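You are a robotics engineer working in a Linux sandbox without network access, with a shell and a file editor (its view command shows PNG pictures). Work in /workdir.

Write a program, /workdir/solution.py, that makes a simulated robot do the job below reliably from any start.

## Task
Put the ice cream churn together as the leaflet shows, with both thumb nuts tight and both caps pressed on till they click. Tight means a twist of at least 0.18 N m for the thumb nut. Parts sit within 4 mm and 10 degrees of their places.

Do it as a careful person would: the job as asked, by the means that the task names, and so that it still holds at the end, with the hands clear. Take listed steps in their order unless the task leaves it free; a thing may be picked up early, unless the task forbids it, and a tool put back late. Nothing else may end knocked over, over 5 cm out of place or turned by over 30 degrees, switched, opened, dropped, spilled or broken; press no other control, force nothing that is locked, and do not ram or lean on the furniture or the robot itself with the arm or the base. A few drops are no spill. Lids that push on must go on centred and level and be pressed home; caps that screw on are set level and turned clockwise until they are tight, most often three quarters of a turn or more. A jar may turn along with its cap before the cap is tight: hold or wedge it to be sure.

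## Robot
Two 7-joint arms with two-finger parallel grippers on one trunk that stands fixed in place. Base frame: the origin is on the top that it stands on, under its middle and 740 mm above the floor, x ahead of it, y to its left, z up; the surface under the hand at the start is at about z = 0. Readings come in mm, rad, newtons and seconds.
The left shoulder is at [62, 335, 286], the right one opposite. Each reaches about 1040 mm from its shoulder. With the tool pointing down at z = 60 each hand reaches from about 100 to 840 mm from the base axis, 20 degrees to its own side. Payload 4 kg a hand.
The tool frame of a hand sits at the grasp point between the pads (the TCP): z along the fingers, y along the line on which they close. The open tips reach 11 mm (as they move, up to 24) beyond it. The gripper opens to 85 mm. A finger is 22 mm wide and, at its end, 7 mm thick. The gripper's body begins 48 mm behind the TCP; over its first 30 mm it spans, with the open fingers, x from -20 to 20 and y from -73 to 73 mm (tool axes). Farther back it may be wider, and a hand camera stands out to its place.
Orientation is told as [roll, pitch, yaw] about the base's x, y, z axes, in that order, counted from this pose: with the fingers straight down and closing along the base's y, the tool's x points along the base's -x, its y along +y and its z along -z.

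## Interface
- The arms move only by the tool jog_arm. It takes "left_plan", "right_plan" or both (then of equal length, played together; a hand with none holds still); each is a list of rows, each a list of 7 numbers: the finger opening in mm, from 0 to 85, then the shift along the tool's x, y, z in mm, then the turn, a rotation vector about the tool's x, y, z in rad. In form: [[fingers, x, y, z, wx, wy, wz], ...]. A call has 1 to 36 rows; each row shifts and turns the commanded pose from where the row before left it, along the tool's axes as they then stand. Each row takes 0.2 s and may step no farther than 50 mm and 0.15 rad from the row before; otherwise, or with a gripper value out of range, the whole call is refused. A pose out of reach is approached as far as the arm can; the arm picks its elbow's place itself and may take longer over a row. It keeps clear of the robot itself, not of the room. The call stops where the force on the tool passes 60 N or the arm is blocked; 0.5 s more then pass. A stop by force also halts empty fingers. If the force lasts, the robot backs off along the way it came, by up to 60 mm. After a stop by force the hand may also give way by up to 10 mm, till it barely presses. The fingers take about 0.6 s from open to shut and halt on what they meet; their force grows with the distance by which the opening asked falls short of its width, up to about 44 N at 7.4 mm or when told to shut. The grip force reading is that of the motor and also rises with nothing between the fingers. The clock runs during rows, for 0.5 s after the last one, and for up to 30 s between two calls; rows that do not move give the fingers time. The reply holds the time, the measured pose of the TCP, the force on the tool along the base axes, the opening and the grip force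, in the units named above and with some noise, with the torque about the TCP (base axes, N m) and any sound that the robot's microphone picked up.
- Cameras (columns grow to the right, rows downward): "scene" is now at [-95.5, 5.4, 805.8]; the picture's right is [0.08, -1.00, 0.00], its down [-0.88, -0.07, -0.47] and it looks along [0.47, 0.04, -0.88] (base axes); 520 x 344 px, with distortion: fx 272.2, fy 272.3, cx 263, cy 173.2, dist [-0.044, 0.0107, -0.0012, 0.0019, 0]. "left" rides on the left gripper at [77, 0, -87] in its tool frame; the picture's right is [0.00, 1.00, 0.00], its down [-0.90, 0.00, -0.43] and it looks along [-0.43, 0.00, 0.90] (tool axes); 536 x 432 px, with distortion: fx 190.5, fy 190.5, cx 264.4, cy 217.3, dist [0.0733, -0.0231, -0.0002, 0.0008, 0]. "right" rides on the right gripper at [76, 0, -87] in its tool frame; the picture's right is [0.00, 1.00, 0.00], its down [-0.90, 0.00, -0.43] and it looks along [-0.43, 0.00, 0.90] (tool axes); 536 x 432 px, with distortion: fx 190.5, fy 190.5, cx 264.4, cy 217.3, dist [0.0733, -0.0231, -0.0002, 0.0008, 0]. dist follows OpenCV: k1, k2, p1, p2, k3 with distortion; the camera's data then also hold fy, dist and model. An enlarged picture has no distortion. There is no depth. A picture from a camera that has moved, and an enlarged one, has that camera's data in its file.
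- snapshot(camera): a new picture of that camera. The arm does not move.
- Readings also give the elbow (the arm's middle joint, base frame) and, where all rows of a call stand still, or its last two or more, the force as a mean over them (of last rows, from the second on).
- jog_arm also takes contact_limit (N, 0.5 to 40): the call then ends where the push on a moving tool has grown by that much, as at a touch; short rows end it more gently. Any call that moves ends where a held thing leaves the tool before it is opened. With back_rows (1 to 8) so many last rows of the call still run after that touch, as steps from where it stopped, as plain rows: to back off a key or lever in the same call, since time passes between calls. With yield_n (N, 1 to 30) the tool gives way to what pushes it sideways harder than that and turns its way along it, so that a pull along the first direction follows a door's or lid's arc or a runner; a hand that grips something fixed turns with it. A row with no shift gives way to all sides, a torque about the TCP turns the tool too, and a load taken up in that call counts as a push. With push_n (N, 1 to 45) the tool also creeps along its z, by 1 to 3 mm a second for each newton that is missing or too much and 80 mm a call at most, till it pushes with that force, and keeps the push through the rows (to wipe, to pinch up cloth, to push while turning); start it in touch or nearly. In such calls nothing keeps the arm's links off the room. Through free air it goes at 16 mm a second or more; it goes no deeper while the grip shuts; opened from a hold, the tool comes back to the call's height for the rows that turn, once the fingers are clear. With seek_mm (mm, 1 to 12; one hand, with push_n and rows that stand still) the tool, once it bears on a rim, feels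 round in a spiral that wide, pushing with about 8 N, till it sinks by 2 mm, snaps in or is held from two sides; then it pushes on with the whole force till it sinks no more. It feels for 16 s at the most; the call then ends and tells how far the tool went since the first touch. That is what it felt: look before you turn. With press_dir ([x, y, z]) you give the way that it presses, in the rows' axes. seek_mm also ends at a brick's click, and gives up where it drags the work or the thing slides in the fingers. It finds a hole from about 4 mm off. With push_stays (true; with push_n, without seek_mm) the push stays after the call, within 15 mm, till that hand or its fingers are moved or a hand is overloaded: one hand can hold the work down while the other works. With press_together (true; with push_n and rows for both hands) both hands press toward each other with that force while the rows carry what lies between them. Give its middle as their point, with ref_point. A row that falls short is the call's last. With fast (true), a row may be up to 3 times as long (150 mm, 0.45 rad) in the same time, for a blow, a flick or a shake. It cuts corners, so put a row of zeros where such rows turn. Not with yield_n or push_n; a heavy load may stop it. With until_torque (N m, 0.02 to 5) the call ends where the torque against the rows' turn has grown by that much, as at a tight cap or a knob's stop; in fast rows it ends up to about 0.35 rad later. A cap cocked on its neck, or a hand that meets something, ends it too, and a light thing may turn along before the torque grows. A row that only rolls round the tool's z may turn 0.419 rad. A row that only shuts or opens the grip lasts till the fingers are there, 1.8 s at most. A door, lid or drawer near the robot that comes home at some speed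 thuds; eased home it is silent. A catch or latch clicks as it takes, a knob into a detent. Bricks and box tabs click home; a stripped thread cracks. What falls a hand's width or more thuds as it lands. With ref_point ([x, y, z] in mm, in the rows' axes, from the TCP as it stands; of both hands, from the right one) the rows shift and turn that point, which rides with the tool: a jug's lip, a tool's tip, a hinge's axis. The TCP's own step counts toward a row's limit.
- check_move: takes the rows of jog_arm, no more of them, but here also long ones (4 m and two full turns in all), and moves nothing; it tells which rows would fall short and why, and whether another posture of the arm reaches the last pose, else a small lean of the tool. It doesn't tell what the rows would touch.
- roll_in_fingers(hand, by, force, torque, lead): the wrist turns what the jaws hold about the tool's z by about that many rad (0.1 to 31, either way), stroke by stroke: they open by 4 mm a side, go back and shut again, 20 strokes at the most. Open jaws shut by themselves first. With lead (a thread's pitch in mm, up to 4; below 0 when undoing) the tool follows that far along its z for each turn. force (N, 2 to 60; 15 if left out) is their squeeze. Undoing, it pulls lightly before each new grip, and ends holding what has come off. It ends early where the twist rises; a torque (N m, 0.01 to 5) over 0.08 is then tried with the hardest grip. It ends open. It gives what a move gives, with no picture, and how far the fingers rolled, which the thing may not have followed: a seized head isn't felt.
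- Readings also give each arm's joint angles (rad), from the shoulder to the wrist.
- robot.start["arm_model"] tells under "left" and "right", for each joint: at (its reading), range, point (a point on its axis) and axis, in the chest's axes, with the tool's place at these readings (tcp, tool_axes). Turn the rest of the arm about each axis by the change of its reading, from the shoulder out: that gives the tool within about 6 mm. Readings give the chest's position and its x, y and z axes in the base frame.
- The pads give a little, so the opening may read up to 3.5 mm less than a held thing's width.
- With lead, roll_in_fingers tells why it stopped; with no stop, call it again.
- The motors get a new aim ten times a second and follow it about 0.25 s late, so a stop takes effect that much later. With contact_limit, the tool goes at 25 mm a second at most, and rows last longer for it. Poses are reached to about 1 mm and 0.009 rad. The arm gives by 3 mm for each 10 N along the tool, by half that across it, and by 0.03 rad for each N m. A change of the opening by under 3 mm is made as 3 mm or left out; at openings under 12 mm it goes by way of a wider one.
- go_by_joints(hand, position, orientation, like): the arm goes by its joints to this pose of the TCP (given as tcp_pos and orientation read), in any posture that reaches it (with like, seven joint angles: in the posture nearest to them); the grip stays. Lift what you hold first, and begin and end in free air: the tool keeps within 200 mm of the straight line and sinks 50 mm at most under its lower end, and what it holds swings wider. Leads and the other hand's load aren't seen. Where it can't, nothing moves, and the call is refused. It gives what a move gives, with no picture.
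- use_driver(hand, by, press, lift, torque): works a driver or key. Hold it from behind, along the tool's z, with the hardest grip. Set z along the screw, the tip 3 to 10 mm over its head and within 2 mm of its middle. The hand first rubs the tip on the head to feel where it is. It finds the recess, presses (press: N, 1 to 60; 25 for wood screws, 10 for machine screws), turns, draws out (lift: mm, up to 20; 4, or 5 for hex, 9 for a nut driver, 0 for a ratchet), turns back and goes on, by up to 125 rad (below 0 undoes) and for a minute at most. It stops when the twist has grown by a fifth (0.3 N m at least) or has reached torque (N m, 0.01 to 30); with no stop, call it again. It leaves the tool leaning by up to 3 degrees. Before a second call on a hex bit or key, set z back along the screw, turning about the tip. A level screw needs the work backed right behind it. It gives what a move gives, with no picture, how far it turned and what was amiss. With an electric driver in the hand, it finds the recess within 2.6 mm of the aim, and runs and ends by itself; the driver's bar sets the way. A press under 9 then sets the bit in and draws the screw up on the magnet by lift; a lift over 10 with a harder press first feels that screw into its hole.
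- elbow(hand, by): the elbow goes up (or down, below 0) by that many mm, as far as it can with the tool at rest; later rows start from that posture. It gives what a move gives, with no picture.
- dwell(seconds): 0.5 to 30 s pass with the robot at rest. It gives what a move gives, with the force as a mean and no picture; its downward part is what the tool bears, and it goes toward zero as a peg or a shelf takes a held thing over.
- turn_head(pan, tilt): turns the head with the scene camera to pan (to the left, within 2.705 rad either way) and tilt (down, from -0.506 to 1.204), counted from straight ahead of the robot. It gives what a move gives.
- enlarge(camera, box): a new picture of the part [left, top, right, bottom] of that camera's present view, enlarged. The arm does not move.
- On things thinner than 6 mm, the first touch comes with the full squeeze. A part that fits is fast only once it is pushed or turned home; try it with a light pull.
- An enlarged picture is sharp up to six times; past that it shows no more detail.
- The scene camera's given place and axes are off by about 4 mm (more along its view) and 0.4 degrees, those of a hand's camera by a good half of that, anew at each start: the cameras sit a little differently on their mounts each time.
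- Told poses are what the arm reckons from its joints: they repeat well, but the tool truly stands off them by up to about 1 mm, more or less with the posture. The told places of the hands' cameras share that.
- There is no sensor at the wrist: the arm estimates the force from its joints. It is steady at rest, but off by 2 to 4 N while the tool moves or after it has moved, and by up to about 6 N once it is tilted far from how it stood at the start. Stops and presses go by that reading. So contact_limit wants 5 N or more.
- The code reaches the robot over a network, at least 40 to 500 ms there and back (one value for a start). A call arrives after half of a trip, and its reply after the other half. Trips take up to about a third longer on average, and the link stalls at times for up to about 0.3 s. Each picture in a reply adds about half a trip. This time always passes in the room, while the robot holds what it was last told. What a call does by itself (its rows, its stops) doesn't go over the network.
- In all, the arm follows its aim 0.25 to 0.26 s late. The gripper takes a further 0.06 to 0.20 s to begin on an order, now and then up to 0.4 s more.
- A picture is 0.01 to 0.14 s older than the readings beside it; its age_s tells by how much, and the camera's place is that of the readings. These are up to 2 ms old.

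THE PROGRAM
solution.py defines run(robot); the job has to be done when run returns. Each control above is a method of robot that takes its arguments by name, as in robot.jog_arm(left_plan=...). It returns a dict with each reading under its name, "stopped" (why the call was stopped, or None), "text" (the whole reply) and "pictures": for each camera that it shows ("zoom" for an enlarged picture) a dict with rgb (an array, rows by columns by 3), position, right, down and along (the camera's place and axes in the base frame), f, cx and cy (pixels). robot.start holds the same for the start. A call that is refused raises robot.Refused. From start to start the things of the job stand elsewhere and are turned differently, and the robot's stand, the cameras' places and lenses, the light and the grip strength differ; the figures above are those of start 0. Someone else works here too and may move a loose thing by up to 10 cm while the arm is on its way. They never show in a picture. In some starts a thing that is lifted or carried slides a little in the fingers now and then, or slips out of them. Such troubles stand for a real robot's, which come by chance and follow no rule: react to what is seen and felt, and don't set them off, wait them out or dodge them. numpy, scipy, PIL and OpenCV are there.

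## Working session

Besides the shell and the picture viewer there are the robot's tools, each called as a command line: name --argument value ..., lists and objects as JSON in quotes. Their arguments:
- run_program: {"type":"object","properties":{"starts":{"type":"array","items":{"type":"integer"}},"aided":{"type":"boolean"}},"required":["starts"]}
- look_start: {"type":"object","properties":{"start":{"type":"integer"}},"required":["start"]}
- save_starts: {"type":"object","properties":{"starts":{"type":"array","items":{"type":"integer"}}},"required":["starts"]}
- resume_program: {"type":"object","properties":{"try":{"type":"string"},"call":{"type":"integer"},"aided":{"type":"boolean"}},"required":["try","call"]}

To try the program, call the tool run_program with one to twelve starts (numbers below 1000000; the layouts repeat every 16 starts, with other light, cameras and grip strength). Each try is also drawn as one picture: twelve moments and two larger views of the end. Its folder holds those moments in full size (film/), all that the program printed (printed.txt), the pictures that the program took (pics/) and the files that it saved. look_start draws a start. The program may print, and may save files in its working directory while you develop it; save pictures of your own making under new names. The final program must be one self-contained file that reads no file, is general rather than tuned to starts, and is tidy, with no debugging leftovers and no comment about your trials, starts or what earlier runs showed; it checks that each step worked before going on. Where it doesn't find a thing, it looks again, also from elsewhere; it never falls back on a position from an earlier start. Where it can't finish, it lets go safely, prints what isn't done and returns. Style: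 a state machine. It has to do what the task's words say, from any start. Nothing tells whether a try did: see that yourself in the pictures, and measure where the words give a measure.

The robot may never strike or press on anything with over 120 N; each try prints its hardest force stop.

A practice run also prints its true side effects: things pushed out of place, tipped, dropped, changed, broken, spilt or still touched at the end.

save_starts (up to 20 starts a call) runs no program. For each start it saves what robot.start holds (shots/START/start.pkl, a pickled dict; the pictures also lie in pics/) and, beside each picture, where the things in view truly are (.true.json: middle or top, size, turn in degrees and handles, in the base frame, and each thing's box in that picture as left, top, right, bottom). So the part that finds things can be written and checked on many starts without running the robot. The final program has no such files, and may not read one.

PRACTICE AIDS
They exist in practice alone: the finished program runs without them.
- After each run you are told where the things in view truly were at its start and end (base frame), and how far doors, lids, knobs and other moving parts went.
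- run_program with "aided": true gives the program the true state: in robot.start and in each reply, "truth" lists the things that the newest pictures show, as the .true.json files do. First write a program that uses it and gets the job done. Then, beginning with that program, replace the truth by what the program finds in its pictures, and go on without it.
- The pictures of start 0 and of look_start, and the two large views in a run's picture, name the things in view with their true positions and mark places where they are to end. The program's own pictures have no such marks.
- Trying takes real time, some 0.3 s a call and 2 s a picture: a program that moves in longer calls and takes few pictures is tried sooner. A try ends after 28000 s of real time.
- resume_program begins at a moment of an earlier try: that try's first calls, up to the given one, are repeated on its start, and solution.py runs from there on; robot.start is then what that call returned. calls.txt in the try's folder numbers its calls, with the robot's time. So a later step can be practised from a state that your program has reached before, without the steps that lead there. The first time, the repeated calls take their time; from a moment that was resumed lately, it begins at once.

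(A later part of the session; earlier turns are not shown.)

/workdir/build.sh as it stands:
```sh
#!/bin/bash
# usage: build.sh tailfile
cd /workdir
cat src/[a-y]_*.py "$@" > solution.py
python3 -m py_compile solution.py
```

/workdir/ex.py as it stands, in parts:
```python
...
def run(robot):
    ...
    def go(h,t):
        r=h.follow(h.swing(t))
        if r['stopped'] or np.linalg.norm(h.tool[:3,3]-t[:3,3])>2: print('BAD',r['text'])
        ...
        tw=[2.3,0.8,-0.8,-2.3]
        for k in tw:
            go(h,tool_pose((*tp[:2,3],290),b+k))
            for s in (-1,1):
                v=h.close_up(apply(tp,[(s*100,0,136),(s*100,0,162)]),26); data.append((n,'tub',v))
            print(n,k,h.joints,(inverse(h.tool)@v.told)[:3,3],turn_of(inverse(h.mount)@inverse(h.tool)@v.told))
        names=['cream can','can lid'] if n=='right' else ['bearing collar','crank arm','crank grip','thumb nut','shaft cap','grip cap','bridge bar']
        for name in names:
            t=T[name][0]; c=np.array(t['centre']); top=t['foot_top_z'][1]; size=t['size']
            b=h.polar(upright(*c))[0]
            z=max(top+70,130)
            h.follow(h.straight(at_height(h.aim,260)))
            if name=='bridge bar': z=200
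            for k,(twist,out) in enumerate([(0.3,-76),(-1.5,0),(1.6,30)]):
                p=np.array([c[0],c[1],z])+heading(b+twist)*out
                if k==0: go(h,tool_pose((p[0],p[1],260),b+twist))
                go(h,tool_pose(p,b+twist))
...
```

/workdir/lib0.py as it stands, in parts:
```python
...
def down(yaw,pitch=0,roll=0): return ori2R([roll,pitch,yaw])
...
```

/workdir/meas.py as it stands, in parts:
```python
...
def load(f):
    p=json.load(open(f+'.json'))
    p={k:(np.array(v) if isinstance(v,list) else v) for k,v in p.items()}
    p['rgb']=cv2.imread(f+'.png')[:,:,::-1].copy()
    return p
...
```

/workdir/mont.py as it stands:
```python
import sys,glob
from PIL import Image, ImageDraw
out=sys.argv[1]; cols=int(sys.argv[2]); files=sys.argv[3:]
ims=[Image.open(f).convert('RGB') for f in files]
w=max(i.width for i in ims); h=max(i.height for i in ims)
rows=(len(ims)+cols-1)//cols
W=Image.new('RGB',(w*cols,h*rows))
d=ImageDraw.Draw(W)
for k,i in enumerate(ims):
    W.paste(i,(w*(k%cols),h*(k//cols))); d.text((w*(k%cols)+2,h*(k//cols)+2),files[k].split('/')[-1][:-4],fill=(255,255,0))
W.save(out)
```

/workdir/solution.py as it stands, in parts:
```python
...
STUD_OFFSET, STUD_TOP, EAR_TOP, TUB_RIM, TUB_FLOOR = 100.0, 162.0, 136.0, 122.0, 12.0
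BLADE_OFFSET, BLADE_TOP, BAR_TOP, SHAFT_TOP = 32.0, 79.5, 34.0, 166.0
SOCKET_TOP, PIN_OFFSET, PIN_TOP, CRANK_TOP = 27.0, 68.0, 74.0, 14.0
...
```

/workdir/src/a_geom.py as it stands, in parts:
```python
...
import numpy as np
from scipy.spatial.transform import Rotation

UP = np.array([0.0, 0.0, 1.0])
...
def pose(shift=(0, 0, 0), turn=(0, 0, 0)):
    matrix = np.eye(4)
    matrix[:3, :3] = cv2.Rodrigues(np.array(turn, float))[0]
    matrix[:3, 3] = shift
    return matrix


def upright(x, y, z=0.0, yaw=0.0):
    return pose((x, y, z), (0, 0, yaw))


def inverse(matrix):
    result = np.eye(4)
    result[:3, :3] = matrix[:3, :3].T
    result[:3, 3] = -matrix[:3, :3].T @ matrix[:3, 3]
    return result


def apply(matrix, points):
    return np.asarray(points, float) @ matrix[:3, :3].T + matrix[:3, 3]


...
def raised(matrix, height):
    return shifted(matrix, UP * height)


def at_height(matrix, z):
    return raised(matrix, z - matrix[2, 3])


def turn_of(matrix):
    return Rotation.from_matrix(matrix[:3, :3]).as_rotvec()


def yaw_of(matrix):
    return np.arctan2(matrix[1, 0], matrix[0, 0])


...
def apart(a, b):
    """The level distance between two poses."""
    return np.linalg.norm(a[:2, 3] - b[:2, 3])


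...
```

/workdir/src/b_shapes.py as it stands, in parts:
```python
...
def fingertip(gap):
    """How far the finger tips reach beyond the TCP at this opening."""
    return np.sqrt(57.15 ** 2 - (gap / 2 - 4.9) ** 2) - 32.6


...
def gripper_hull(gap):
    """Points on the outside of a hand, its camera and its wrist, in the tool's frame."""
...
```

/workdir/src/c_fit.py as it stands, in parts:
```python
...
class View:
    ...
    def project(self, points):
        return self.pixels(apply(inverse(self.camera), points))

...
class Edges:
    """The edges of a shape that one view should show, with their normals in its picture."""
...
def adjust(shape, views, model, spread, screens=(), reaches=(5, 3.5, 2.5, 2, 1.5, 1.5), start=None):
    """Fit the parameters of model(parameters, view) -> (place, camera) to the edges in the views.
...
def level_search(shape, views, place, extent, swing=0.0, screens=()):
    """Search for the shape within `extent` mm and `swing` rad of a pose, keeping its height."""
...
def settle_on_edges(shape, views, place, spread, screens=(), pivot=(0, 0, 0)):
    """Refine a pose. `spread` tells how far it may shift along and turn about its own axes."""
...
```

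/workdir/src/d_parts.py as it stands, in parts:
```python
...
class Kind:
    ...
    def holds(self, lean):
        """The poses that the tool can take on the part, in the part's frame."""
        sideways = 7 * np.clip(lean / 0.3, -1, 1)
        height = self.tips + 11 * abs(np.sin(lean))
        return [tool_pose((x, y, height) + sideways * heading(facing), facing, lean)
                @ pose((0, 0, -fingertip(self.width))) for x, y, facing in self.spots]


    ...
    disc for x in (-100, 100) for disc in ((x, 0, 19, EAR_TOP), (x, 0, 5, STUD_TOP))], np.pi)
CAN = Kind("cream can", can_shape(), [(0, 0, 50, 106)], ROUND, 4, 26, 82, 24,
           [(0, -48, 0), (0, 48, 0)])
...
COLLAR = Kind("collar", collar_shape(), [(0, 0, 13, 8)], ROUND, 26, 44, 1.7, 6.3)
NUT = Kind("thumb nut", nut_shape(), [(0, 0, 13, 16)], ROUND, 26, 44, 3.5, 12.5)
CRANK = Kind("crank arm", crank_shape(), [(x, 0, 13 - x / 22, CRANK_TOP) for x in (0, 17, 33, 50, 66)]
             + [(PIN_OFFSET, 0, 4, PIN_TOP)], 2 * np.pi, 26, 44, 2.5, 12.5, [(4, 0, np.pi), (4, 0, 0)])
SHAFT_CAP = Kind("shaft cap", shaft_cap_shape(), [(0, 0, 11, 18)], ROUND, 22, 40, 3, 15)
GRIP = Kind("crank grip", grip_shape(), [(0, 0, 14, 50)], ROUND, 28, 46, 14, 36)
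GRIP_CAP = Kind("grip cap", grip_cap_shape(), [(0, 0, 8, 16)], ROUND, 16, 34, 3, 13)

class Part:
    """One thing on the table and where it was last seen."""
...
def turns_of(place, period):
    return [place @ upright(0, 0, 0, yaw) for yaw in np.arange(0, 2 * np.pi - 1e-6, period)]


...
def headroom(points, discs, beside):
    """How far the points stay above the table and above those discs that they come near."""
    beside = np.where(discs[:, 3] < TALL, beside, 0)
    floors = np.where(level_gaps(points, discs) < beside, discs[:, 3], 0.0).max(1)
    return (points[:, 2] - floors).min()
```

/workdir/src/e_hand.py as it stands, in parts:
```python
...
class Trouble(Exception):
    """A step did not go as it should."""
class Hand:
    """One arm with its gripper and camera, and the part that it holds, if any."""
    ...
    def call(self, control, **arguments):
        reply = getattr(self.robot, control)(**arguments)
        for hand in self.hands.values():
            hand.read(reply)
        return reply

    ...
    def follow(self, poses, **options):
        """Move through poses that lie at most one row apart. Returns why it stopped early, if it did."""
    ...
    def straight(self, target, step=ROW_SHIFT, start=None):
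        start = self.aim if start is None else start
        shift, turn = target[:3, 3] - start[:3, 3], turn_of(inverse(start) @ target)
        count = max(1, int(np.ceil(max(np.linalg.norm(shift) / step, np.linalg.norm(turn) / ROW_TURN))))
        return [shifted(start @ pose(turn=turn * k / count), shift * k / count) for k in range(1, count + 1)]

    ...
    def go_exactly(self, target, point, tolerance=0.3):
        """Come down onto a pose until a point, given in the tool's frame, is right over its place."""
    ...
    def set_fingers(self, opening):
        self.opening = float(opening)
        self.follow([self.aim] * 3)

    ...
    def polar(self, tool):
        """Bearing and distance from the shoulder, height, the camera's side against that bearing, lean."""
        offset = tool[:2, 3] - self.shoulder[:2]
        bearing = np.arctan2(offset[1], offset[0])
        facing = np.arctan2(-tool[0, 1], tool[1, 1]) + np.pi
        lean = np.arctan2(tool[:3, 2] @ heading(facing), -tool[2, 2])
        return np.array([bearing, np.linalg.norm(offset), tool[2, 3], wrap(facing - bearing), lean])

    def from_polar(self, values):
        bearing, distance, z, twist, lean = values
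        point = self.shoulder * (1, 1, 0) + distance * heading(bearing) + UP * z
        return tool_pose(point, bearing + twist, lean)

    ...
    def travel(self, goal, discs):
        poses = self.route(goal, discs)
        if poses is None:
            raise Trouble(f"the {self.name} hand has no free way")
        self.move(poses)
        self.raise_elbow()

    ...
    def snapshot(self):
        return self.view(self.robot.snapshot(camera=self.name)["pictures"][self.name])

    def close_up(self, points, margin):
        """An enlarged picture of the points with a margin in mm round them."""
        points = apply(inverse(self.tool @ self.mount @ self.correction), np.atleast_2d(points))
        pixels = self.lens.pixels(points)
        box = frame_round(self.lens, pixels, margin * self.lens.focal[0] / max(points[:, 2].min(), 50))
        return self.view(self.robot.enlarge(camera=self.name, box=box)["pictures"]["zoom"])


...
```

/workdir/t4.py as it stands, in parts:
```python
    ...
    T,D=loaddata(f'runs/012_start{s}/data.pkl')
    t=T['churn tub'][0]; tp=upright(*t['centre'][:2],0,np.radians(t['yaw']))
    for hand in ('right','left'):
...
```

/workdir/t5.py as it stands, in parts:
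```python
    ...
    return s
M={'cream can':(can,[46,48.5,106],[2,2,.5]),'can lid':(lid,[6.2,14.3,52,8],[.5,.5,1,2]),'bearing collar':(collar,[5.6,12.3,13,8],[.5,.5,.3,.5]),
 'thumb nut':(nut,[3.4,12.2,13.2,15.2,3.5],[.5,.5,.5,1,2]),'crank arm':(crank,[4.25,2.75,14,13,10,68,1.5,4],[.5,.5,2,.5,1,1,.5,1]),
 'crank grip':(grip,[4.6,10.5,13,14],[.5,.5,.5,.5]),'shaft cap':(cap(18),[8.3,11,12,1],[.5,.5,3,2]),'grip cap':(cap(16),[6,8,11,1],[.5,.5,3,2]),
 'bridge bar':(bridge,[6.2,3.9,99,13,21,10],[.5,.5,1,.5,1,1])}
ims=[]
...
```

```bash
cd /workdir && cat > src/g_job.py <<'EOF'
# ---------------------------------------------------------------------------------- the job

class Step:
    """One part to be fitted.

    It goes onto the point `mouth` of its support and sinks `depth` from there. Its seat is the
    same after a turn by `period`. `peek` is the shift of the tool that brings the mouth into view.
    """

    def __init__(self, kind, support, mouth, depth, period, peek=(0, 0)):
        self.kind, self.support, self.mouth, self.depth = kind, support, np.array(mouth, float), depth
        self.period, self.peek = period, peek


STEPS = [
    Step(CAN, TUB, (0, 0, 33), 21, np.pi),
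    Step(DASHER, CAN, (0, 0, SOCKET_TOP), 24, np.pi),
    Step(SCRAPER, DASHER, (BLADE_OFFSET, 0, BLADE_TOP), BLADE_TOP - BAR_TOP, np.pi, (0, 40)),
    Step(SCRAPER, DASHER, (-BLADE_OFFSET, 0, BLADE_TOP), BLADE_TOP - BAR_TOP, np.pi, (0, 40)),
    Step(LID, DASHER, (0, 0, SHAFT_TOP), 68, ROUND, (-75, 0)),
    Step(BRIDGE, TUB, (0, 0, STUD_TOP), STUD_TOP - EAR_TOP, np.pi, (0, 50)),
    Step(COLLAR, DASHER, (0, 0, SHAFT_TOP), 33, ROUND, (-35, 0)),
    Step(NUT, TUB, (STUD_OFFSET, 0, STUD_TOP), 14, ROUND, (-35, 0)),
    Step(NUT, TUB, (-STUD_OFFSET, 0, STUD_TOP), 14, ROUND, (-35, 0)),
    Step(CRANK, DASHER, (0, 0, SHAFT_TOP), 25, np.pi, (0, 40)),
    Step(SHAFT_CAP, DASHER, (0, 0, SHAFT_TOP), 10, ROUND, (-35, 0)),
    Step(GRIP, CRANK, (PIN_OFFSET, 0, PIN_TOP), PIN_TOP - CRANK_TOP, ROUND, (-35, 0)),
    Step(GRIP_CAP, CRANK, (PIN_OFFSET, 0, PIN_TOP), 9, ROUND, (-35, 0)),
]
LEANS = (0.0, 0.2, -0.2, 0.4, -0.4, 0.6, -0.6)
GOOD_FIT = 0.3


class Job:
    """The state machine. Each state is a method that returns the next one."""

    def __init__(self, robot):
        self.robot, self.hands = robot, {}
        for name in ("left", "right"):
            self.hands[name] = Hand(robot, name, self.hands)
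        self.fixtures = [(0, 0, 55, TALL)] + [(*hand.shoulder[:2], 52, TALL) for hand in self.hands.values()]
        self.parts, self.steps = [], list(STEPS)
        self.hand = self.part = self.hold = self.grasp = self.seat_turn = self.spot = None

    def run(self):
        state = self.survey
        while state:
            state = state()

    # What is known

    @property
    def step(self):
        return self.steps[0]

    def the(self, kind):
        return next(part for part in self.parts if part.kind is kind)

    def discs(self, *left_out):
        return np.concatenate([self.fixtures] + [part.discs() for part in self.parts
                                                 if part not in left_out and not self.is_held(part)])

    def is_held(self, part):
        return any(hand.load is part for hand in self.hands.values())

    def screens(self, part):
        """The shapes that may hide the part."""
        screens = [(hand.load.kind.shape, hand.tool @ hand.in_hand) for hand in self.hands.values()
                   if hand.load not in (None, part)]
        return screens + [(other.kind.shape, other.place) for other in self.parts
                          if other is not part and other.fitted and part.fitted]

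    def seat(self):
        """Where the part of this step is to end."""
        step, tub = self.step, self.the(TUB)
        support = self.the(step.support)
        yaw = yaw_of((tub if step.support is CAN else support).place)
        return upright(*(apply(support.place, step.mouth) - UP * step.depth), yaw)

    # Looking

    def locate(self, hand, part, extent, focus=None):
        """Measure a part that lies within `extent` mm of where it was. Returns whether it is there."""
        kind = part.kind
        points = apply(part.place, kind.corners if focus is None else focus)
        views, screens = [hand.close_up(points, extent + 4)], self.screens(part)
        swing = 0 if kind.period == ROUND else min(0.012 * extent, 0.2)
        place = level_search(kind.shape, views, part.place, extent, swing, screens)
        spread = (1, 1, 0.1, 1e-4, 1e-4, 1e-4 if kind.period == ROUND else 0.03)
        place, share = settle_on_edges(kind.shape, views, place, spread, screens)
        self.log("locate", part, place, share, views, screens)
        if share >= GOOD_FIT:
            part.place = place
        return share >= GOOD_FIT

    def measure_load(self, hand):
        """Measure how the part lies in the fingers."""
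        kind, place = hand.load.kind, hand.tool @ hand.in_hand
        views = [hand.close_up(apply(place, kind.corners), 6)]
        pivot = apply(inverse(hand.in_hand), (0, 0, fingertip(kind.width) - kind.depth / 2))
        spread = (2, 0.5, 2, 0.01, 0.04, 1e-4 if kind.period == ROUND else 0.03)
        found, share = settle_on_edges(kind.shape, views, place, spread, pivot=pivot)
        self.log("held", hand.load, found, share, views, (), place)
        hand.in_hand = inverse(hand.tool) @ found

    def calibrate(self, hand):
        """Find how the hand's camera truly sits, by viewing the tub's ears from four sides."""
        tub, views, marks = self.the(TUB), [], []
        twists = np.array([2.2, 0.75, -0.75, -2.2]) * (1 if hand.polar(hand.aim)[3] > 0 else -1)
        height = max(290, max(part.discs()[:, 3].max() for part in self.parts if part.fitted) + 70)
        for twist in twists:
            hand.travel(hand.from_polar((*hand.polar(tub.place)[:2], height, twist, 0)), self.discs())
            for x in (STUD_OFFSET, -STUD_OFFSET):
                view = hand.close_up(apply(tub.place, [(x, 0, EAR_TOP), (x, 0, STUD_TOP)]), 30)
                place = level_search(TUB.shape, [view], tub.place, 12, 0, self.screens(tub))
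                views.append(view)
                marks.append((view, (x, 0, EAR_TOP), view.project(apply(place, (x, 0, EAR_TOP)))))

        def model(values, view):
            return tub.place @ upright(values[0], values[1], 0, values[2]), view.told @ pose(values[3:6], values[6:])

        def misses(values):
            pixels = [view.pixels(apply(inverse(model(values, view)[1]) @ model(values, view)[0], point)) - pixel
                      for view, point, pixel in marks]
            return np.r_[np.ravel(pixels) / 3, values / spread]

        spread = np.array([10, 10, 0.05, 3, 3, 3, 0.005, 0.005, 0.005])
        start = least_squares(misses, np.zeros(9), x_scale=spread, loss="soft_l1").x
        values, share = adjust(TUB.shape, views, model, spread, self.screens(tub), start=start)
        print("calibrated", hand.name, start.round(3), values.round(3), share)
        if share < 0.5:
            raise Trouble("the tub's ears were not seen clearly")
        tub.place = model(values, views[0])[0]
        hand.correction, hand.calibrated = pose(values[3:6], values[6:]), True

    # Planning

    def hover(self, grasp, kind):
        return raised(grasp, kind.depth + 38)

    def ways_to_pick(self, hand, part, place, hold):
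        """(effort, grasp) for each feasible turn of a hold on the part, easiest first."""
        hull, discs = gripper_hull(part.kind.opening), self.discs(part)
        grasps = [turned @ hold for turned in turns_of(place, part.kind.period)]
        ways = [(hand.effort([grasp, self.hover(grasp, part.kind)], hull, discs), grasp) for grasp in grasps]
        return sorted((way for way in ways if way[0] < np.inf), key=lambda way: way[0])

    def ways_to_fit(self, hand, hold):
        """(effort, turn) for each feasible turn of the seat, easiest first."""
        step, seat = self.step, self.seat()
        discs = self.discs()
        entered = np.hypot(*(discs[:, :2] - seat[:2, 3]).T) < discs[:, 2] - 10
        discs = discs[(discs[:, 3] > seat[2, 3] + step.kind.tips - 1) & ~entered]
        ways = []
        for turn in turns_of(np.eye(4), step.period):
            tool = seat @ turn @ hold
            above = raised(tool, max(step.depth, TUB_RIM - seat[2, 3]) + 40)
            ways.append((hand.effort([tool, above], gripper_hull(step.kind.opening), discs), turn))
        return sorted((way for way in ways if way[0] < np.inf), key=lambda way: way[0])

    def take_over(self, hand):
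        """Let this hand work and the other one rest."""
        for other in self.hands.values():
            if other is not hand and apart(other.aim, other.rest) > 5:
                other.travel(other.rest, self.discs())
        self.hand = hand
        if not hand.calibrated:
            self.calibrate(hand)

    # States

    def choose(self):
        """Choose the part, the hand and the hold for the next step."""
        if not self.steps:
            return self.finish
        kind, options = self.step.kind, []
        for part in self.parts:
            if part.kind is kind and not part.fitted:
                for hand in self.hands.values():
                    for hold in kind.holds(0):
                        picks, fits = self.ways_to_pick(hand, part, part.place, hold), self.ways_to_fit(hand, hold)
                        if picks and fits:
                            effort = picks[0][0] + fits[0][0] + 0.5 * (hand is not self.hand)
                            options.append((effort, hand, part, hold, picks[0][1], fits[0][1]))
        if not options:
            raise Trouble("no hand reaches the " + kind.name)
        _, hand, self.part, self.hold, self.grasp, self.seat_turn = min(options, key=lambda option: option[0])
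        self.take_over(hand)
        return self.pick

    def pick(self):
        hand, part, kind = self.hand, self.part, self.part.kind
        hand.opening = 85.0
        hand.travel(self.hover(self.grasp, kind), self.discs())
        if not self.locate(hand, part, 8):
            raise Trouble(f"the {kind.name} is not where it was")
        place = min(turns_of(part.place, kind.period),
                    key=lambda turned: np.linalg.norm(turn_of(inverse(self.grasp) @ turned @ self.hold)))
        grasp = place @ self.hold
        hand.opening = float(kind.opening)
        hand.go_exactly(raised(grasp, kind.depth + 8), (0, 0, 20))
        stop = hand.follow(hand.straight(at_height(hand.aim, grasp[2, 3]), 4), contact_limit=8)
        if stop:
            raise Trouble(f"the fingers met something at the {kind.name}: {stop}")
        hand.set_fingers(0)
        print("gap", hand.gap, "force", hand.force, "tool", (hand.tool - grasp)[:3, 3])
        hand.load, hand.in_hand = part, inverse(hand.tool) @ place
        self.measure_load(hand)
        hand.go(raised(hand.aim, 40), 8)
        self.measure_load(hand)
        return self.carry

    def over_seat(self):
        """The part's pose above its seat from which it can go straight down."""
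        hand, place = self.hand, self.seat() @ self.seat_turn
        hull = apply(inverse(hand.in_hand), hand.hull())
        return raised(place, max(self.step.depth + 8, 8 - headroom(apply(place, hull), self.discs(), 1)))

    def carry(self):
        hand, step = self.hand, self.step
        support = self.the(step.support)
        over = self.over_seat() @ inverse(hand.in_hand)
        hand.travel(raised(over @ pose((*step.peek, 0)), 12), self.discs())
        focus = None if step.support in (TUB, CAN) or step.kind is SCRAPER else step.mouth + np.outer((0, -30), UP)
        if step.kind is NUT:
            focus = step.mouth + [(0, 0, 0), (-14, -15, -24), (14, 15, -24)]
        if not self.locate(hand, support, 5, focus):
            raise Trouble(f"the {support.kind.name} is not where it was")
        self.measure_load(hand)
        return self.insert

    def insert(self):
        hand, step, part = self.hand, self.step, self.part
        seat = self.seat() @ self.seat_turn
        tool = seat @ inverse(hand.in_hand)
        tip = hand.in_hand[:3, 3]
        over = self.over_seat() @ inverse(hand.in_hand)
        hand.go(raised(over, 12))
        hand.go_exactly(over, tip)
        free = over[2, 3] - tool[2, 3] - step.depth - 8
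        if free > 10:
            stop = hand.follow(hand.straight(raised(hand.aim, -free), 5), contact_limit=8)
            print("  way in", stop)
            hand.go_exactly(raised(tool, step.depth + 6), tip)
        self.log_now()
        stop = hand.follow(hand.straight(at_height(hand.aim, tool[2, 3] - 10), 2), contact_limit=7)
        hand.follow([hand.aim] * 3)
        place = hand.tool @ hand.in_hand
        print("  down", stop, "off seat", (place - seat)[:3, 3].round(1), "z", place[2, 3].round(1), "force", hand.force)
        if step.kind in (SHAFT_CAP, GRIP_CAP) or (step.kind is not NUT and place[2, 3] - seat[2, 3] > 5):
            hand.follow([hand.aim] * 12, push_n=30 if step.kind in (SHAFT_CAP, GRIP_CAP) else 15)
            place = hand.tool @ hand.in_hand
            print("  push", brief(hand.told), "off seat", (place - seat)[:3, 3].round(1), "force", hand.force)
        if step.kind is NUT:
            for _ in range(3):
                reply = hand.call("roll_in_fingers", hand=hand.name, by=31, force=20, torque=0.25, lead=1.0)
                hand.aim = hand.tool.copy()
                print("  roll", brief(reply["text"]), "off seat", (hand.tool @ hand.in_hand - seat)[:3, 3].round(1))
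                self.log_now()
                if "twist" in brief(reply["text"]):
                    break
        part.place, part.fitted, hand.load = at_height(seat, place[2, 3]), True, None
        if step.kind is NUT:
            part.place = seat
        hand.set_fingers(step.kind.width + 10)
        hand.go(raised(hand.aim, step.kind.depth + 38), 10)
        self.log_now()
        self.steps.pop(0)
        return self.choose

    def finish(self):
        for hand in self.hands.values():
            hand.travel(hand.rest, self.discs())


EOF
sed -i 's/^from scipy.spatial.transform import Rotation/from scipy.optimize import least_squares\nfrom scipy.spatial.transform import Rotation/' src/a_geom.py
cat > tail_dev.py <<'EOF'
import pickle, re
np.set_printoptions(precision=2, suppress=True, linewidth=200)
NAMES={'churn tub':TUB,'cream can':CAN,'dasher shaft':DASHER,'wooden scraper':SCRAPER,'can lid':LID,'bridge bar':BRIDGE,'bearing collar':COLLAR,'thumb nut':NUT,'crank arm':CRANK,'shaft cap':SHAFT_CAP,'crank grip':GRIP,'grip cap':GRIP_CAP}
def brief(text):
    return ' | '.join(l for l in text.split('\n') if not re.match(r'(left_|right_|clock|chest|head pan|(left|right) joints allow)',l))
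def true_place(t):
    p=upright(*t['centre'][:2],t['foot_top_z'][0],np.radians(t['yaw']))
    return p@upright(-31.5,0) if t['name']=='crank arm' else p
class Dev(Job):
    n=0
    def survey(self):
        self.records=[]
        for t in self.robot.start['truth']:
            if t['name'] in NAMES: self.parts.append(Part(NAMES[t['name']],true_place(t)))
            else:
                p=upright(*t['centre'][:2],0,np.radians(t['yaw']))
                self.fixtures+=[(*apply(p,(x,y,0))[:2],30,265) for x in range(-190,191,38) for y in (-50,0,50)]
        self.the(TUB).fitted=True
        return self.choose
    def log(self,what,part,place,share,views,screens,before=None):
        before=part.place if before is None else before
        d=inverse(before)@place
        print(f'[{self.n}]',what,part.kind.name,round(float(share),2),'at',place[:3,3],round(np.degrees(yaw_of(place)),1),'moved',d[:3,3],np.degrees(turn_of(d)))
        for v in views:
            im=v.rgb[:,:,::-1].copy()
            for u,w in Edges(part.kind.shape,place,v,screens).pixels: cv2.circle(im,(int(u*16),int(w*16)),10,(0,255,0),-1,cv2.LINE_AA,4)
            cv2.putText(im,f'{self.n} {what} {share:.2f}',(4,16),0,.55,(0,255,255),2)
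            cv2.imwrite(f'fit{self.n:03d}.jpg',im)
            self.records.append((self.n,what,part.kind.name,place,share,{k:x for k,x in v.__dict__.items() if k!='blurred'}))
        self.n+=1
    def log_now(self):
        r=self.robot.snapshot(camera=self.hand.name)
        name=[k for k,v in NAMES.items() if v is self.part.kind][0]
        ts=[t for t in r.get('truth',[]) if t['name']==name]
        p=self.hand.tool@self.hand.in_hand
        if ts:
            t=min(ts,key=lambda t:apart(true_place(t),p))
            print('    truth',true_place(t)[:3,3],t['yaw'],t['tilt'],t['foot_top_z'],'mine',p[:3,3],round(np.degrees(yaw_of(p)),1),'t',r.get('clock'))
def run(robot):
    job=Dev(robot)
    try: job.run()
    finally: pickle.dump(job.records,open('records.pkl','wb'))
EOF
./build.sh tail_dev.py
```

```text
(no output)
```

run_program --starts '[0,4]' --aided true

```text
start 0: the program crashed; ended at 367 s after 195 calls; force stops 0; side effects: none; picture: runs/013_start0/film.png
truly, at the start (base frame, mm): churn tub middle [414.0, 6.0, 81.0], turned 114.0 degrees; cream can middle [286.0, -184.0, 53.0], turned -147.0 degrees; dasher shaft middle [81.0, -152.0, 83.0], turned 45.0 degrees; can lid middle [192.0, 115.0, 13.0], turned 179.0 degrees; wooden scraper middle [198.0, -269.0, 51.0], turned 45.0 degrees; wooden scraper middle [156.0, -226.0, 51.0], turned 45.0 degrees; bridge bar middle [400.0, 272.0, 5.0], turned 43.0 degrees; bearing collar middle [672.0, 369.0, 4.0], turned 103.0 degrees; crank arm middle [570.0, 159.0, 37.0], turned 3.0 degrees; crank grip middle [535.0, 365.0, 25.0], turned -71.0 degrees; thumb nut middle [462.0, 181.0, 8.0], turned 91.0 degrees; thumb nut middle [533.0, 291.0, 8.0], turned 151.0 degrees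; shaft cap middle [617.0, 82.0, 9.0], turned -31.0 degrees; grip cap middle [688.0, 149.0, 8.0], turned -170.0 degrees; leaflet middle [353.0, 497.0, 133.0], turned 42.0 degrees
truly, at the end (base frame, mm): churn tub middle [414.0, 6.0, 81.0], turned 114.0 degrees; cream can middle [414.0, 5.0, 65.0], turned -93.0 degrees; dasher shaft middle [414.0, 5.0, 99.0], turned 116.0 degrees; can lid middle [414.0, 5.0, 124.0], turned 145.0 degrees; bridge bar middle [357.0, -29.0, 130.0], turned -63.0 degrees; bearing collar middle [672.0, 369.0, 4.0], turned 103.0 degrees; crank arm middle [570.0, 159.0, 37.0], turned 3.0 degrees; crank grip middle [535.0, 365.0, 25.0], turned -71.0 degrees; thumb nut middle [462.0, 181.0, 8.0], turned 91.0 degrees; thumb nut middle [533.0, 291.0, 8.0], turned 151.0 degrees; shaft cap middle [617.0, 82.0, 9.0], turned -31.0 degrees; grip cap middle [688.0, 149.0, 8.0], turned -170.0 degrees; leaflet middle [353.0, 497.0, 133.0], turned 42.0 degrees
.79] 74.0 moved [ 0.16  0.18 -0.11] [-0.09 -0.04  0.  ]
[23] locate dasher 0.81 at [413.22   5.15  16.1 ] -65.9 moved [-2.18 -0.2   0.01] [0.   0.   0.37]
[24] held lid 0.72 at [353.82 -44.44 202.23] 39.1 moved [-0.32 -0.26  0.33] [-0.05 -0.15 -0.  ]
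    truth [414.   5. 190.] 144.0 1 [190.0, 217.0] mine [413.42   5.16 190.83] 39.1 t None
  down stopped in row 6 (right hand): the force on the tool changed by as much as was asked; the commanded pose now lies on the row's line, as far along as the tool got off seat [ 0.5  0.6 -1.1] z 113.0 force [-0.8  0.5  0.3]
    truth [414.   6. 111.] 144.0 0 [111.0, 136.0] mine [413.32   5.61 163.83] 39.1 t None
[25] locate bridge 0.98 at [400.57 271.07  -0.05] 43.2 moved [-0.22 -1.07 -0.05] [-0.   -0.    0.21]
gap 42.0 force [-1.2 -0.9  1.4] tool [ 0.33 -0.17 -0.28]
[26] held bridge 0.91 at [401.6  270.69  -0.28] 43.3 moved [ 0.49 -0.98 -0.22] [-0.01 -0.25  0.07]
[27] held bridge 0.92 at [401.57 270.75  40.09] 43.3 moved [-0.19 -0.15 -0.23] [ 0.01  0.   -0.01]
[28] locate tub 0.91 at [414.15   4.94   0.  ] 114.4 moved [-0.68 -0.15 -0.01] [-0.    0.    0.24]
[29] held bridge 0.9 at [369.02 -17.61 181.29] -65.8 moved [ 1.11  1.12 -0.4 ] [ 0.01 -0.26  0.06]
    truth [414.   5. 183.] -66.0 1 [183.0, 195.0] mine [414.     5.06 183.01] -65.7 t None
  down stopped in row 4 (left hand): the force on the tool changed by as much as was asked; the commanded pose now lies on the row's line, as far along as the tool got off seat [ 0.4 -1.6 45.6] z 183.6 force [-2.5 -1.1 -0.5]
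  push  off seat [ 1.  -3.7 44.8] force [-5.5 -1.4 13. ]
    truth [357. -29. 125.] -63.0 180 [125.0, 135.0] mine [415.14   2.95 220.03] -65.7 t None
[30] locate collar 0.87 at [672.7  367.62  -0.02] 103.0 moved [-1.5  -0.37 -0.02] [-0.  0.  0.]
Traceback (most recent call last):
  File "solution.py", line 1128, in run
    try: job.run()
         ~~~~~~~^^
  File "solution.py", line 860, in run
    state = state()
  File "solution.py", line 1016, in pick
    raise Trouble(f"the fingers met something at the {kind.name}: {stop}")
<run_path>.Trouble: the fingers met something at the collar: stopped in row 4 (left hand): the force on the tool changed by as much as was asked; the commanded pose now lies on the row's line, as far along as the tool got

start 4: the program crashed; ended at 284 s after 148 calls; force stops 0; side effects: ic lid is still touched; picture: runs/013_start4/film.png
truly, at the start (base frame, mm): churn tub middle [364.0, 60.0, 81.0], turned 45.0 degrees; cream can middle [203.0, -97.0, 53.0], turned -141.0 degrees; dasher shaft middle [81.0, -152.0, 83.0], turned 45.0 degrees; can lid middle [445.0, -107.0, 13.0], turned 143.0 degrees; wooden scraper middle [198.0, -269.0, 51.0], turned 45.0 degrees; wooden scraper middle [156.0, -226.0, 51.0], turned 45.0 degrees; bridge bar middle [606.0, 444.0, 5.0], turned -126.0 degrees; bearing collar middle [253.0, 230.0, 4.0], turned -171.0 degrees; crank arm middle [222.0, 115.0, 37.0], turned -134.0 degrees; crank grip middle [458.0, 346.0, 25.0], turned 159.0 degrees; thumb nut middle [513.0, 223.0, 8.0], turned 30.0 degrees; thumb nut middle [578.0, 110.0, 8.0], turned -67.0 degrees; shaft cap middle [426.0, 208.0, 9.0], turned -115.0 degrees; grip cap middle [741.0, 287.0, 8.0], turned 52.0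 degrees; leaflet middle [376.0, 472.0, 133.0], turned 44.0 degrees
truly, at the end (base frame, mm): churn tub middle [364.0, 60.0, 81.0], turned 45.0 degrees; cream can middle [364.0, 60.0, 65.0], turned -151.0 degrees; dasher shaft middle [364.0, 61.0, 99.0], turned -140.0 degrees; can lid middle [445.0, -107.0, 12.0], turned 143.0 degrees; wooden scraper middle [378.0, 39.0, 44.0], turned -122.0 degrees; wooden scraper middle [388.0, 81.0, 78.0], turned -140.0 degrees; bearing collar middle [253.0, 230.0, 4.0], turned -171.0 degrees; crank arm middle [222.0, 115.0, 37.0], turned -134.0 degrees; crank grip middle [458.0, 346.0, 25.0], turned 159.0 degrees; thumb nut middle [513.0, 223.0, 8.0], turned 30.0 degrees; thumb nut middle [578.0, 110.0, 8.0], turned -67.0 degrees; shaft cap middle [426.0, 208.0, 9.0], turned -115.0 degrees
112.68 141.01] -134.6 moved [-0.31  0.08 -0.89] [ 0.46 -0.39  0.45]
  way in None
    truth [386.  84. 103.] -134.0 1 [103.0, 160.0] mine [386.23  83.83 101.3 ] -133.0 t None
  down stopped in row 29 (left hand): the force on the tool changed by as much as was asked; the commanded pose now lies on the row's line, as far along as the tool got off seat [ 0.9 -0.  -1. ] z 48.5 force [-0.9  1.5  1.5]
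    truth [385.  85.  50.] -135.0 0 [50.0, 107.0] mine [386.83  84.13 101.5 ] -133.0 t None
[15] locate scraper 0.64 at [ 197.58 -268.04   22.01] 44.8 moved [0.38 0.97 0.01] [ 0.   -0.   -0.17]
gap 12.0 force [-0.2  0.2  1.7] tool [ 0.34 -0.05 -0.75]
[16] held scraper 0.44 at [ 198.04 -267.48   22.24] 46.9 moved [0.73 0.07 0.22] [-0.32 -0.52  2.08]
[17] held scraper 0.47 at [ 198.23 -265.65   61.68] 46.2 moved [1.92 0.1  0.02] [ 0.11 -1.87 -0.75]
[18] locate dasher 0.78 at [363.16  61.7   15.47] 47.9 moved [-0.07  1.83  0.01] [-0.    0.    0.73]
[19] held scraper 0.6 at [372.19  10.27 142.62] 47.0 moved [ 1.2  -0.31  1.86] [-0.23  0.07  0.09]
  way in stopped in row 5 (left hand): the force on the tool changed by as much as was asked; the commanded pose now lies on the row's line, as far along as the tool got
    truth [336.  32. 108.] 47.0 26 [108.0, 169.0] mine [341.79  38.43 108.33] 47.7 t None
  down stopped in row 11 (left hand): the force on the tool changed by as much as was asked; the commanded pose now lies on the row's line, as far along as the tool got off seat [-2.5  0.4 42.1] z 91.6 force [ 1.2 -0.3  2.6]
  push  off seat [-1.6 -0.2 38.5] force [-0.3 -0.5 14.4]
    truth [378.  39.  16.] -122.0 28 [16.0, 72.0] mine [339.67  38.14 134.43] 47.7 t None
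[20] locate lid 0.61 at [ 444.3  -106.83    0.06] 143.0 moved [0.67 0.29 0.06] [-0. -0. -0.]
Traceback (most recent call last):
  File "solution.py", line 1128, in run
    try: job.run()
         ~~~~~~~^^
  File "solution.py", line 860, in run
    state = state()
  File "solution.py", line 1016, in pick
    raise Trouble(f"the fingers met something at the {kind.name}: {stop}")
<run_path>.Trouble: the fingers met something at the lid: stopped in row 6 (left hand): the force on the tool changed by as much as was asked; the commanded pose now lies on the row's line, as far along as the tool got
```

```bash
cd /workdir && cut -c1-200 runs/013_start0/printed.txt | head -62 | sed 's/stopped in row \([0-9]*\).*tool got/touch@\1/'; echo; cut -c1-330 runs/013_start4/printed.txt | head -32| sed 's/stopped in row \([0-9]*\).*tool got/touch@\1/'
```

```text
calibrated left [-1.18 -0.    0.   -0.14  4.53  4.15 -0.    0.    0.  ] [-1.21  0.07  0.   -0.33  4.27  4.27 -0.    0.    0.  ] 0.8589972
[0] locate cream can 0.83 at [ 286.78 -184.52    0.05] -147.0 moved [-0.37  0.86  0.05] [ 0.  0. -0.]
gap 3.5 force [-0.4 -0.5  0.8] tool [-0.21  0.33  0.37]
[1] held cream can 0.81 at [ 287.89 -184.4     0.37] -117.0 moved [-0.61  0.93  0.31] [0.38 0.17 0.  ]
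[2] held cream can 0.82 at [ 287.58 -184.63   40.07] -116.9 moved [-0.19 -0.24 -0.54] [-0.28 -0.09  0.  ]
[3] locate tub 0.96 at [414.03   4.97   0.01] 114.4 moved [0.26 0.33 0.01] [0.   0.   0.21]
[4] held cream can 0.83 at [414.05   4.27 141.68] -66.0 moved [ 0.29 -1.04  0.11] [-0.47 -0.21  0.  ]
  way in None
    truth [414.   5.  39.] -94.0 0 [39.0, 145.0] mine [414.13   5.05  39.32] -65.5 t None
  down touch@18 off seat [-0.3  0.4  0.2] z 12.
    truth [413.   5.  12.] -94.0 0 [12.0, 118.0] mine [414.23   5.25  74.22] -65.5 t None
[5] locate dasher 0.82 at [  82.31 -152.03    0.  ] 45.3 moved [ 0.91 -0.94  0.  ] [-0.  -0.   0.3]
gap 4.8 force [-1.2  0.7  1.5] tool [-0.21 -0.07 -0.5 ]
[6] held dasher 0.87 at [  81.81 -152.87    0.35] -134.9 moved [0.94 0.24 0.35] [-0.12 -0.35 -0.2 ]
[7] held dasher 0.83 at [  82.13 -153.11   40.5 ] -134.9 moved [ 0.37  0.16 -0.26] [-0.04 -0.21 -0.03]
[8] locate cream can 0.94 at [413.79   4.23  12.23] -65.6 moved [ 0.58 -0.52  0.01] [ 0. -0. -0.]
[9] held dasher 0.6 at [413.94   3.21 141.78] -63.5 moved [ 0.7  -1.46 -0.11] [-0.37 -0.02  2.22]
  way in None
    truth [414.   5.  44.] 112.0 1 [44.0, 211.0] mine [413.74   4.3   43.88] -65.5 t None
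  down touch@17 off seat [-0.7 -0.   0.9] z 16.
    truth [413.   6.  16.] 112.0 0 [16.0, 183.0] mine [413.33   4.78  79.38] -65.5 t None
[10] locate scraper 0.75 at [ 155.93 -227.31   21.99] 44.2 moved [-0.98 -0.88 -0.01] [-0.   -0.   -0.83]
gap 12.1 force [-1.9 -1.7  0.4] tool [-0.19  0.51 -0.92]
[11] held scraper 0.58 at [ 155.54 -227.34   21.99] 43.7 moved [-0.3   0.26  0.  ] [ 0.41  0.25 -0.52]
[12] held scraper 0.58 at [ 155.79 -227.67   62.16] 43.5 moved [ 0.17 -0.2  -0.03] [-0.05  0.06 -0.14]
[13] locate dasher 0.88 at [413.83   4.97  16.08] -68.0 moved [-0.65  0.34 -0.  ] [ 0.   -0.   -2.35]
[14] held scraper 0.5 at [391.62 -42.12 141.8 ] -65.2 moved [ 1.35 -0.02  0.43] [-0.63 -0.63  0.58]
  way in None
    truth [427. -24. 101.] -68.0 1 [101.0, 158.0] mine [426.18 -24.69 100.96] -68.0 t None
  down touch@29 off seat [ 0.6 -0.4 -0.2] z 49.
    truth [427. -24.  49.] -68.0 1 [49.0, 107.0] mine [426.3  -24.85 102.46] -68.0 t None
[15] locate scraper 0.72 at [ 198.44 -269.49   21.99] 44.1 moved [-0.04 -0.65 -0.01] [-0.   -0.   -0.91]
gap 12.1 force [-1.2  0.1  1.7] tool [-0.1   0.38  0.07]
[16] held scraper 0.62 at [ 198.04 -269.84   21.92] 44.0 moved [-0.53  0.02 -0.07] [ 0.58  0.02 -0.13]
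[17] held scraper 0.62 at [ 198.07 -270.17   60.91] 44.1 moved [-0.21  0.43 -1.21] [ 0.57 -0.44  0.1 ]
[18] locate dasher 0.75 at [414.28   3.24  16.09] -66.2 moved [ 1.77 -0.23  0.01] [-0.    0.    1.73]
[19] held scraper 0.55 at [365.28  19.01 141.83] -68.4 moved [ 1.04  0.27 -0.3 ] [-0.48 -0.44 -0.29]
  way in None
    truth [402.  32. 103.] -66.0 1 [103.0, 160.0] mine [401.19  32.45 101.01] -66.5 t None
  down touch@30 off seat [-1.   0.9 -1. ] z 49.
    truth [400.  34.  50.] -66.0 0 [50.0, 107.0] mine [401.    33.45 101.6 ] -66.5 t None
calibrated right [ 0.64 -0.03 -0.   -0.31  1.55 -2.65 -0.    0.    0.  ] [ 0.6   0.04 -0.   -0.23  1.54 -2.7  -0.    0.    0.  ] 0.8936918
[20] locate lid 0.78 at [191.09 114.61   0.04] 179.0 moved [0.9  0.41 0.04] [ 0. -0. -0.]
gap 29.7 force [-0.9  0.9  0.1] tool [-0.39  0.19  0.71]
[21] held lid 0.64 at [190.41 114.72   0.1 ] 74.0 moved [-0.08  0.68  0.06] [-0.05  0.82 -0.  ]
[22] held lid 0.67 at [190.58 114.82  39.79] 74.0 moved [ 0.16  0.18 -0.11] [-0.09 -0.04  0.  ]
[23] locate dasher 0.81 at [413.22   5.15  16.1 ] -65.9 moved [-2.18 -0.2   0.01] [0.   0.   0.37]
[24] held lid 0.72 at [353.82 -44.44 202.23] 39.1 moved [-0.32 -0.26  0.33] [-0.05 -0.15 -0.  ]
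    truth [414.   5. 190.] 144.0 1 [190.0, 217.0] mine [413.42   5.16 190.83] 39.1 t None
  down touch@6 off seat [ 0.5  0.6 -1.1] z 113
    truth [414.   6. 111.] 144.0 0 [111.0, 136.0] mine [413.32   5.61 163.83] 39.1 t None
[25] locate bridge 0.98 at [400.57 271.07  -0.05] 43.2 moved [-0.22 -1.07 -0.05] [-0.   -0.    0.21]
gap 42.0 force [-1.2 -0.9  1.4] tool [ 0.33 -0.17 -0.28]
[26] held bridge 0.91 at [401.6  270.69  -0.28] 43.3 moved [ 0.49 -0.98 -0.22] [-0.01 -0.25  0.07]
[27] held bridge 0.92 at [401.57 270.75  40.09] 43.3 moved [-0.19 -0.15 -0.23] [ 0.01  0.   -0.01]
[28] locate tub 0.91 at [414.15   4.94   0.  ] 114.4 moved [-0.68 -0.15 -0.01] [-0.    0.    0.24]
[29] held bridge 0.9 at [369.02 -17.61 181.29] -65.8 moved [ 1.11  1.12 -0.4 ] [ 0.01 -0.26  0.06]
    truth [414.   5. 183.] -66.0 1 [183.0, 195.0] mine [414.     5.06 183.01] -65.7 t None
  down touch@4 off seat [ 0.4 -1.6 45.6] z 183.
  push  off seat [ 1.  -3.7 44.8] force [-5.5 -1.4 13. ]
    truth [357. -29. 125.] -63.0 180 [125.0, 135.0] mine [415.14   2.95 220.03] -65.7 t None
[30] locate collar 0.87 at [672.7  367.62  -0.02] 103.0 moved [-1.5  -0.37 -0.02] [-0.  0.  0.]

calibrated right [-0.1  -0.32  0.01 -0.55 -0.41 -0.76  0.    0.    0.  ] [-0.06 -0.43  0.01 -0.76  0.16 -0.81  0.    0.   -0.  ] 0.90523183
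[0] locate cream can 0.94 at [203.14 -97.25  -0.01] -141.0 moved [ 0.05  0.29 -0.01] [0. 0. 0.]
gap 3.6 force [-0.4 -0.5 -0.6] tool [ 0.09 -0.06 -1.26]
[1] held cream can 0.76 at [202.97 -98.84   0.27] 54.0 moved [-1.38 -0.79  0.29] [-0.26  0.31 -0.  ]
[2] held cream can 0.74 at [201.5  -97.52  40.27] 53.9 moved [ 0.27  0.8  -0.96] [ 0.51 -0.27 -0.  ]
[3] locate tub 0.88 at [364.73  59.86   0.01] 45.6 moved [ 0.48 -0.19  0.01] [-0.   -0.    0.22]
[4] held cream can 0.74 at [364.12  59.7  141.54] 45.1 moved [-0.42  0.08  0.14] [ 0.19  0.17 -0.  ]
  way in None
    truth [365.  61.  39.] -150.0 0 [39.0, 146.0] mine [364.62  59.95  39.88] 45.6 t None
  down touch@18 off seat [0.3 0.1 0.3] z 12.3 force [-0.9 -0.2 -4. ]
    truth [365.  61.  12.] -150.0 0 [12.0, 118.0] mine [365.37  59.4   74.78] 45.6 t None
calibrated left [-0.2   1.19 -0.01 -0.   -0.76 -3.05 -0.    0.   -0.  ] [-0.19  1.18 -0.01  0.06 -0.72 -3.16 -0.    0.   -0.  ] 0.87145597
[5] locate dasher 0.8 at [  80.71 -151.91    0.02] 44.9 moved [-0.15  0.27  0.02] [ 0.   0.  -0.1]
gap 4.8 force [-0.7  2.2  4.5] tool [ 0.19 -0.69 -1.02]
[6] held dasher 0.83 at [  80.15 -152.23   -0.53] -134.8 moved [ 0.61 -0.17 -0.55] [-0.14 -0.23  0.26]
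[7] held dasher 0.81 at [  79.57 -152.09   37.55] -134.8 moved [ 1.    0.59 -0.02] [ 0.28 -0.44  0.06]
[8] locate cream can 0.89 at [364.32  61.01  12.2 ] 45.6 moved [ 0.53  1.1  -0.07] [-0. -0.  0.]
[9] held dasher 0.59 at [364.11  60.94 140.19] 43.3 moved [ 0.06  1.26 -0.37] [ 0.34 -0.29 -1.97]
  way in None
    truth [365.  60.  44.] -133.0 0 [44.0, 211.0] mine [364.59  61.11  43.09] 45.2 t None
  down touch@17 off seat [ 0.8 -1.4  0.2] z 15.4 force [-2.   1.1  2.6]
    truth [365.  60.  16.] -133.0 0 [16.0, 183.0] mine [365.59  60.05  78.99] 45.2 t None
[10] locate scraper 0.67 at [ 155.   -225.52   21.99] 45.3 moved [-0.36  1.04 -0.01] [ 0.   -0.    0.34]
gap 12.0 force [ 0.2 -0.1  0.8] tool [ 0.2  -0.46 -0.13]
[11] held scraper 0.39 at [ 155.54 -225.5    21.71] 46.4 moved [ 0.39 -0.37 -0.28] [-0.61 -0.26  1.05]
[12] held scraper 0.52 at [ 154.61 -225.62   61.48] 46.1 moved [-0.66  0.38 -0.32] [ 0.48  0.64 -0.27]
[13] locate dasher 0.6 at [364.55  60.51  15.46] 47.1 moved [-0.19 -0.52  0.07] [0.   0.   2.13]
[14] held scraper 0.26 at [359.48 112.68 141.01] -134.6 moved [-0.31  0.08 -0.89] [ 0.46 -0.39  0.45]
  way in None
    truth [386.  84. 103.] -134.0 1 [103.0, 160.0] mine [386.23  83.83 101.3 ] -133.0 t None
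  down touch@29 off seat [ 0.9 -0.  -1. ] z 48.5 force [-0.9  1.5  1.5]
    truth [385.  85.  50.] -135.0 0 [50.0, 107.0] mine [386.83  84.13 101.5 ] -133.0 t None
```

```bash
cd /workdir && sed -n 33,42p runs/013_start4/printed.txt | cut -c1-150; ls runs/013_start0/pics | tail -12; ls runs/013_start4/pics | tail -12; tail -4 runs/013_start0/calls.txt; python3 mont.py pics/a.png 4 runs/013_start0/fit0{06,09,11,13,14,21,23,28,29}.jpg $(ls runs/013_start0/pics/*left.png | tail -2) runs/013_start4/fit019.jpg
```

```text
[15] locate scraper 0.64 at [ 197.58 -268.04   22.01] 44.8 moved [0.38 0.97 0.01] [ 0.   -0.   -0.17]
gap 12.0 force [-0.2  0.2  1.7] tool [ 0.34 -0.05 -0.75]
[16] held scraper 0.44 at [ 198.04 -267.48   22.24] 46.9 moved [0.73 0.07 0.22] [-0.32 -0.52  2.08]
[17] held scraper 0.47 at [ 198.23 -265.65   61.68] 46.2 moved [1.92 0.1  0.02] [ 0.11 -1.87 -0.75]
[18] locate dasher 0.78 at [363.16  61.7   15.47] 47.9 moved [-0.07  1.83  0.01] [-0.    0.    0.73]
[19] held scraper 0.6 at [372.19  10.27 142.62] 47.0 moved [ 1.2  -0.31  1.86] [-0.23  0.07  0.09]
  way in stopped in row 5 (left hand): the force on the tool changed by as much as was asked; the commanded pose now lies on the row's line, as far al
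    truth [336.  32. 108.] 47.0 26 [108.0, 169.0] mine [341.79  38.43 108.33] 47.7 t None
  down stopped in row 11 (left hand): the force on the tool changed by as much as was asked; the commanded pose now lies on the row's line, as far alo
  push  off seat [-1.6 -0.2 38.5] force [-0.3 -0.5 14.4]
207_zoom.json
207_zoom.png
210_zoom.json
210_zoom.png
211_zoom.json
211_zoom.png
217_left.json
217_left.png
224_left.json
224_left.png
226_zoom.json
226_zoom.png
148_zoom.json
148_zoom.png
151_zoom.json
151_zoom.png
152_zoom.json
152_zoom.png
164_left.json
164_left.png
171_left.json
171_left.png
173_zoom.json
173_zoom.png
192 362.1 s jog_arm
193 363.9 s jog_arm
194 365.7 s jog_arm
195 367.4 s jog_arm
```

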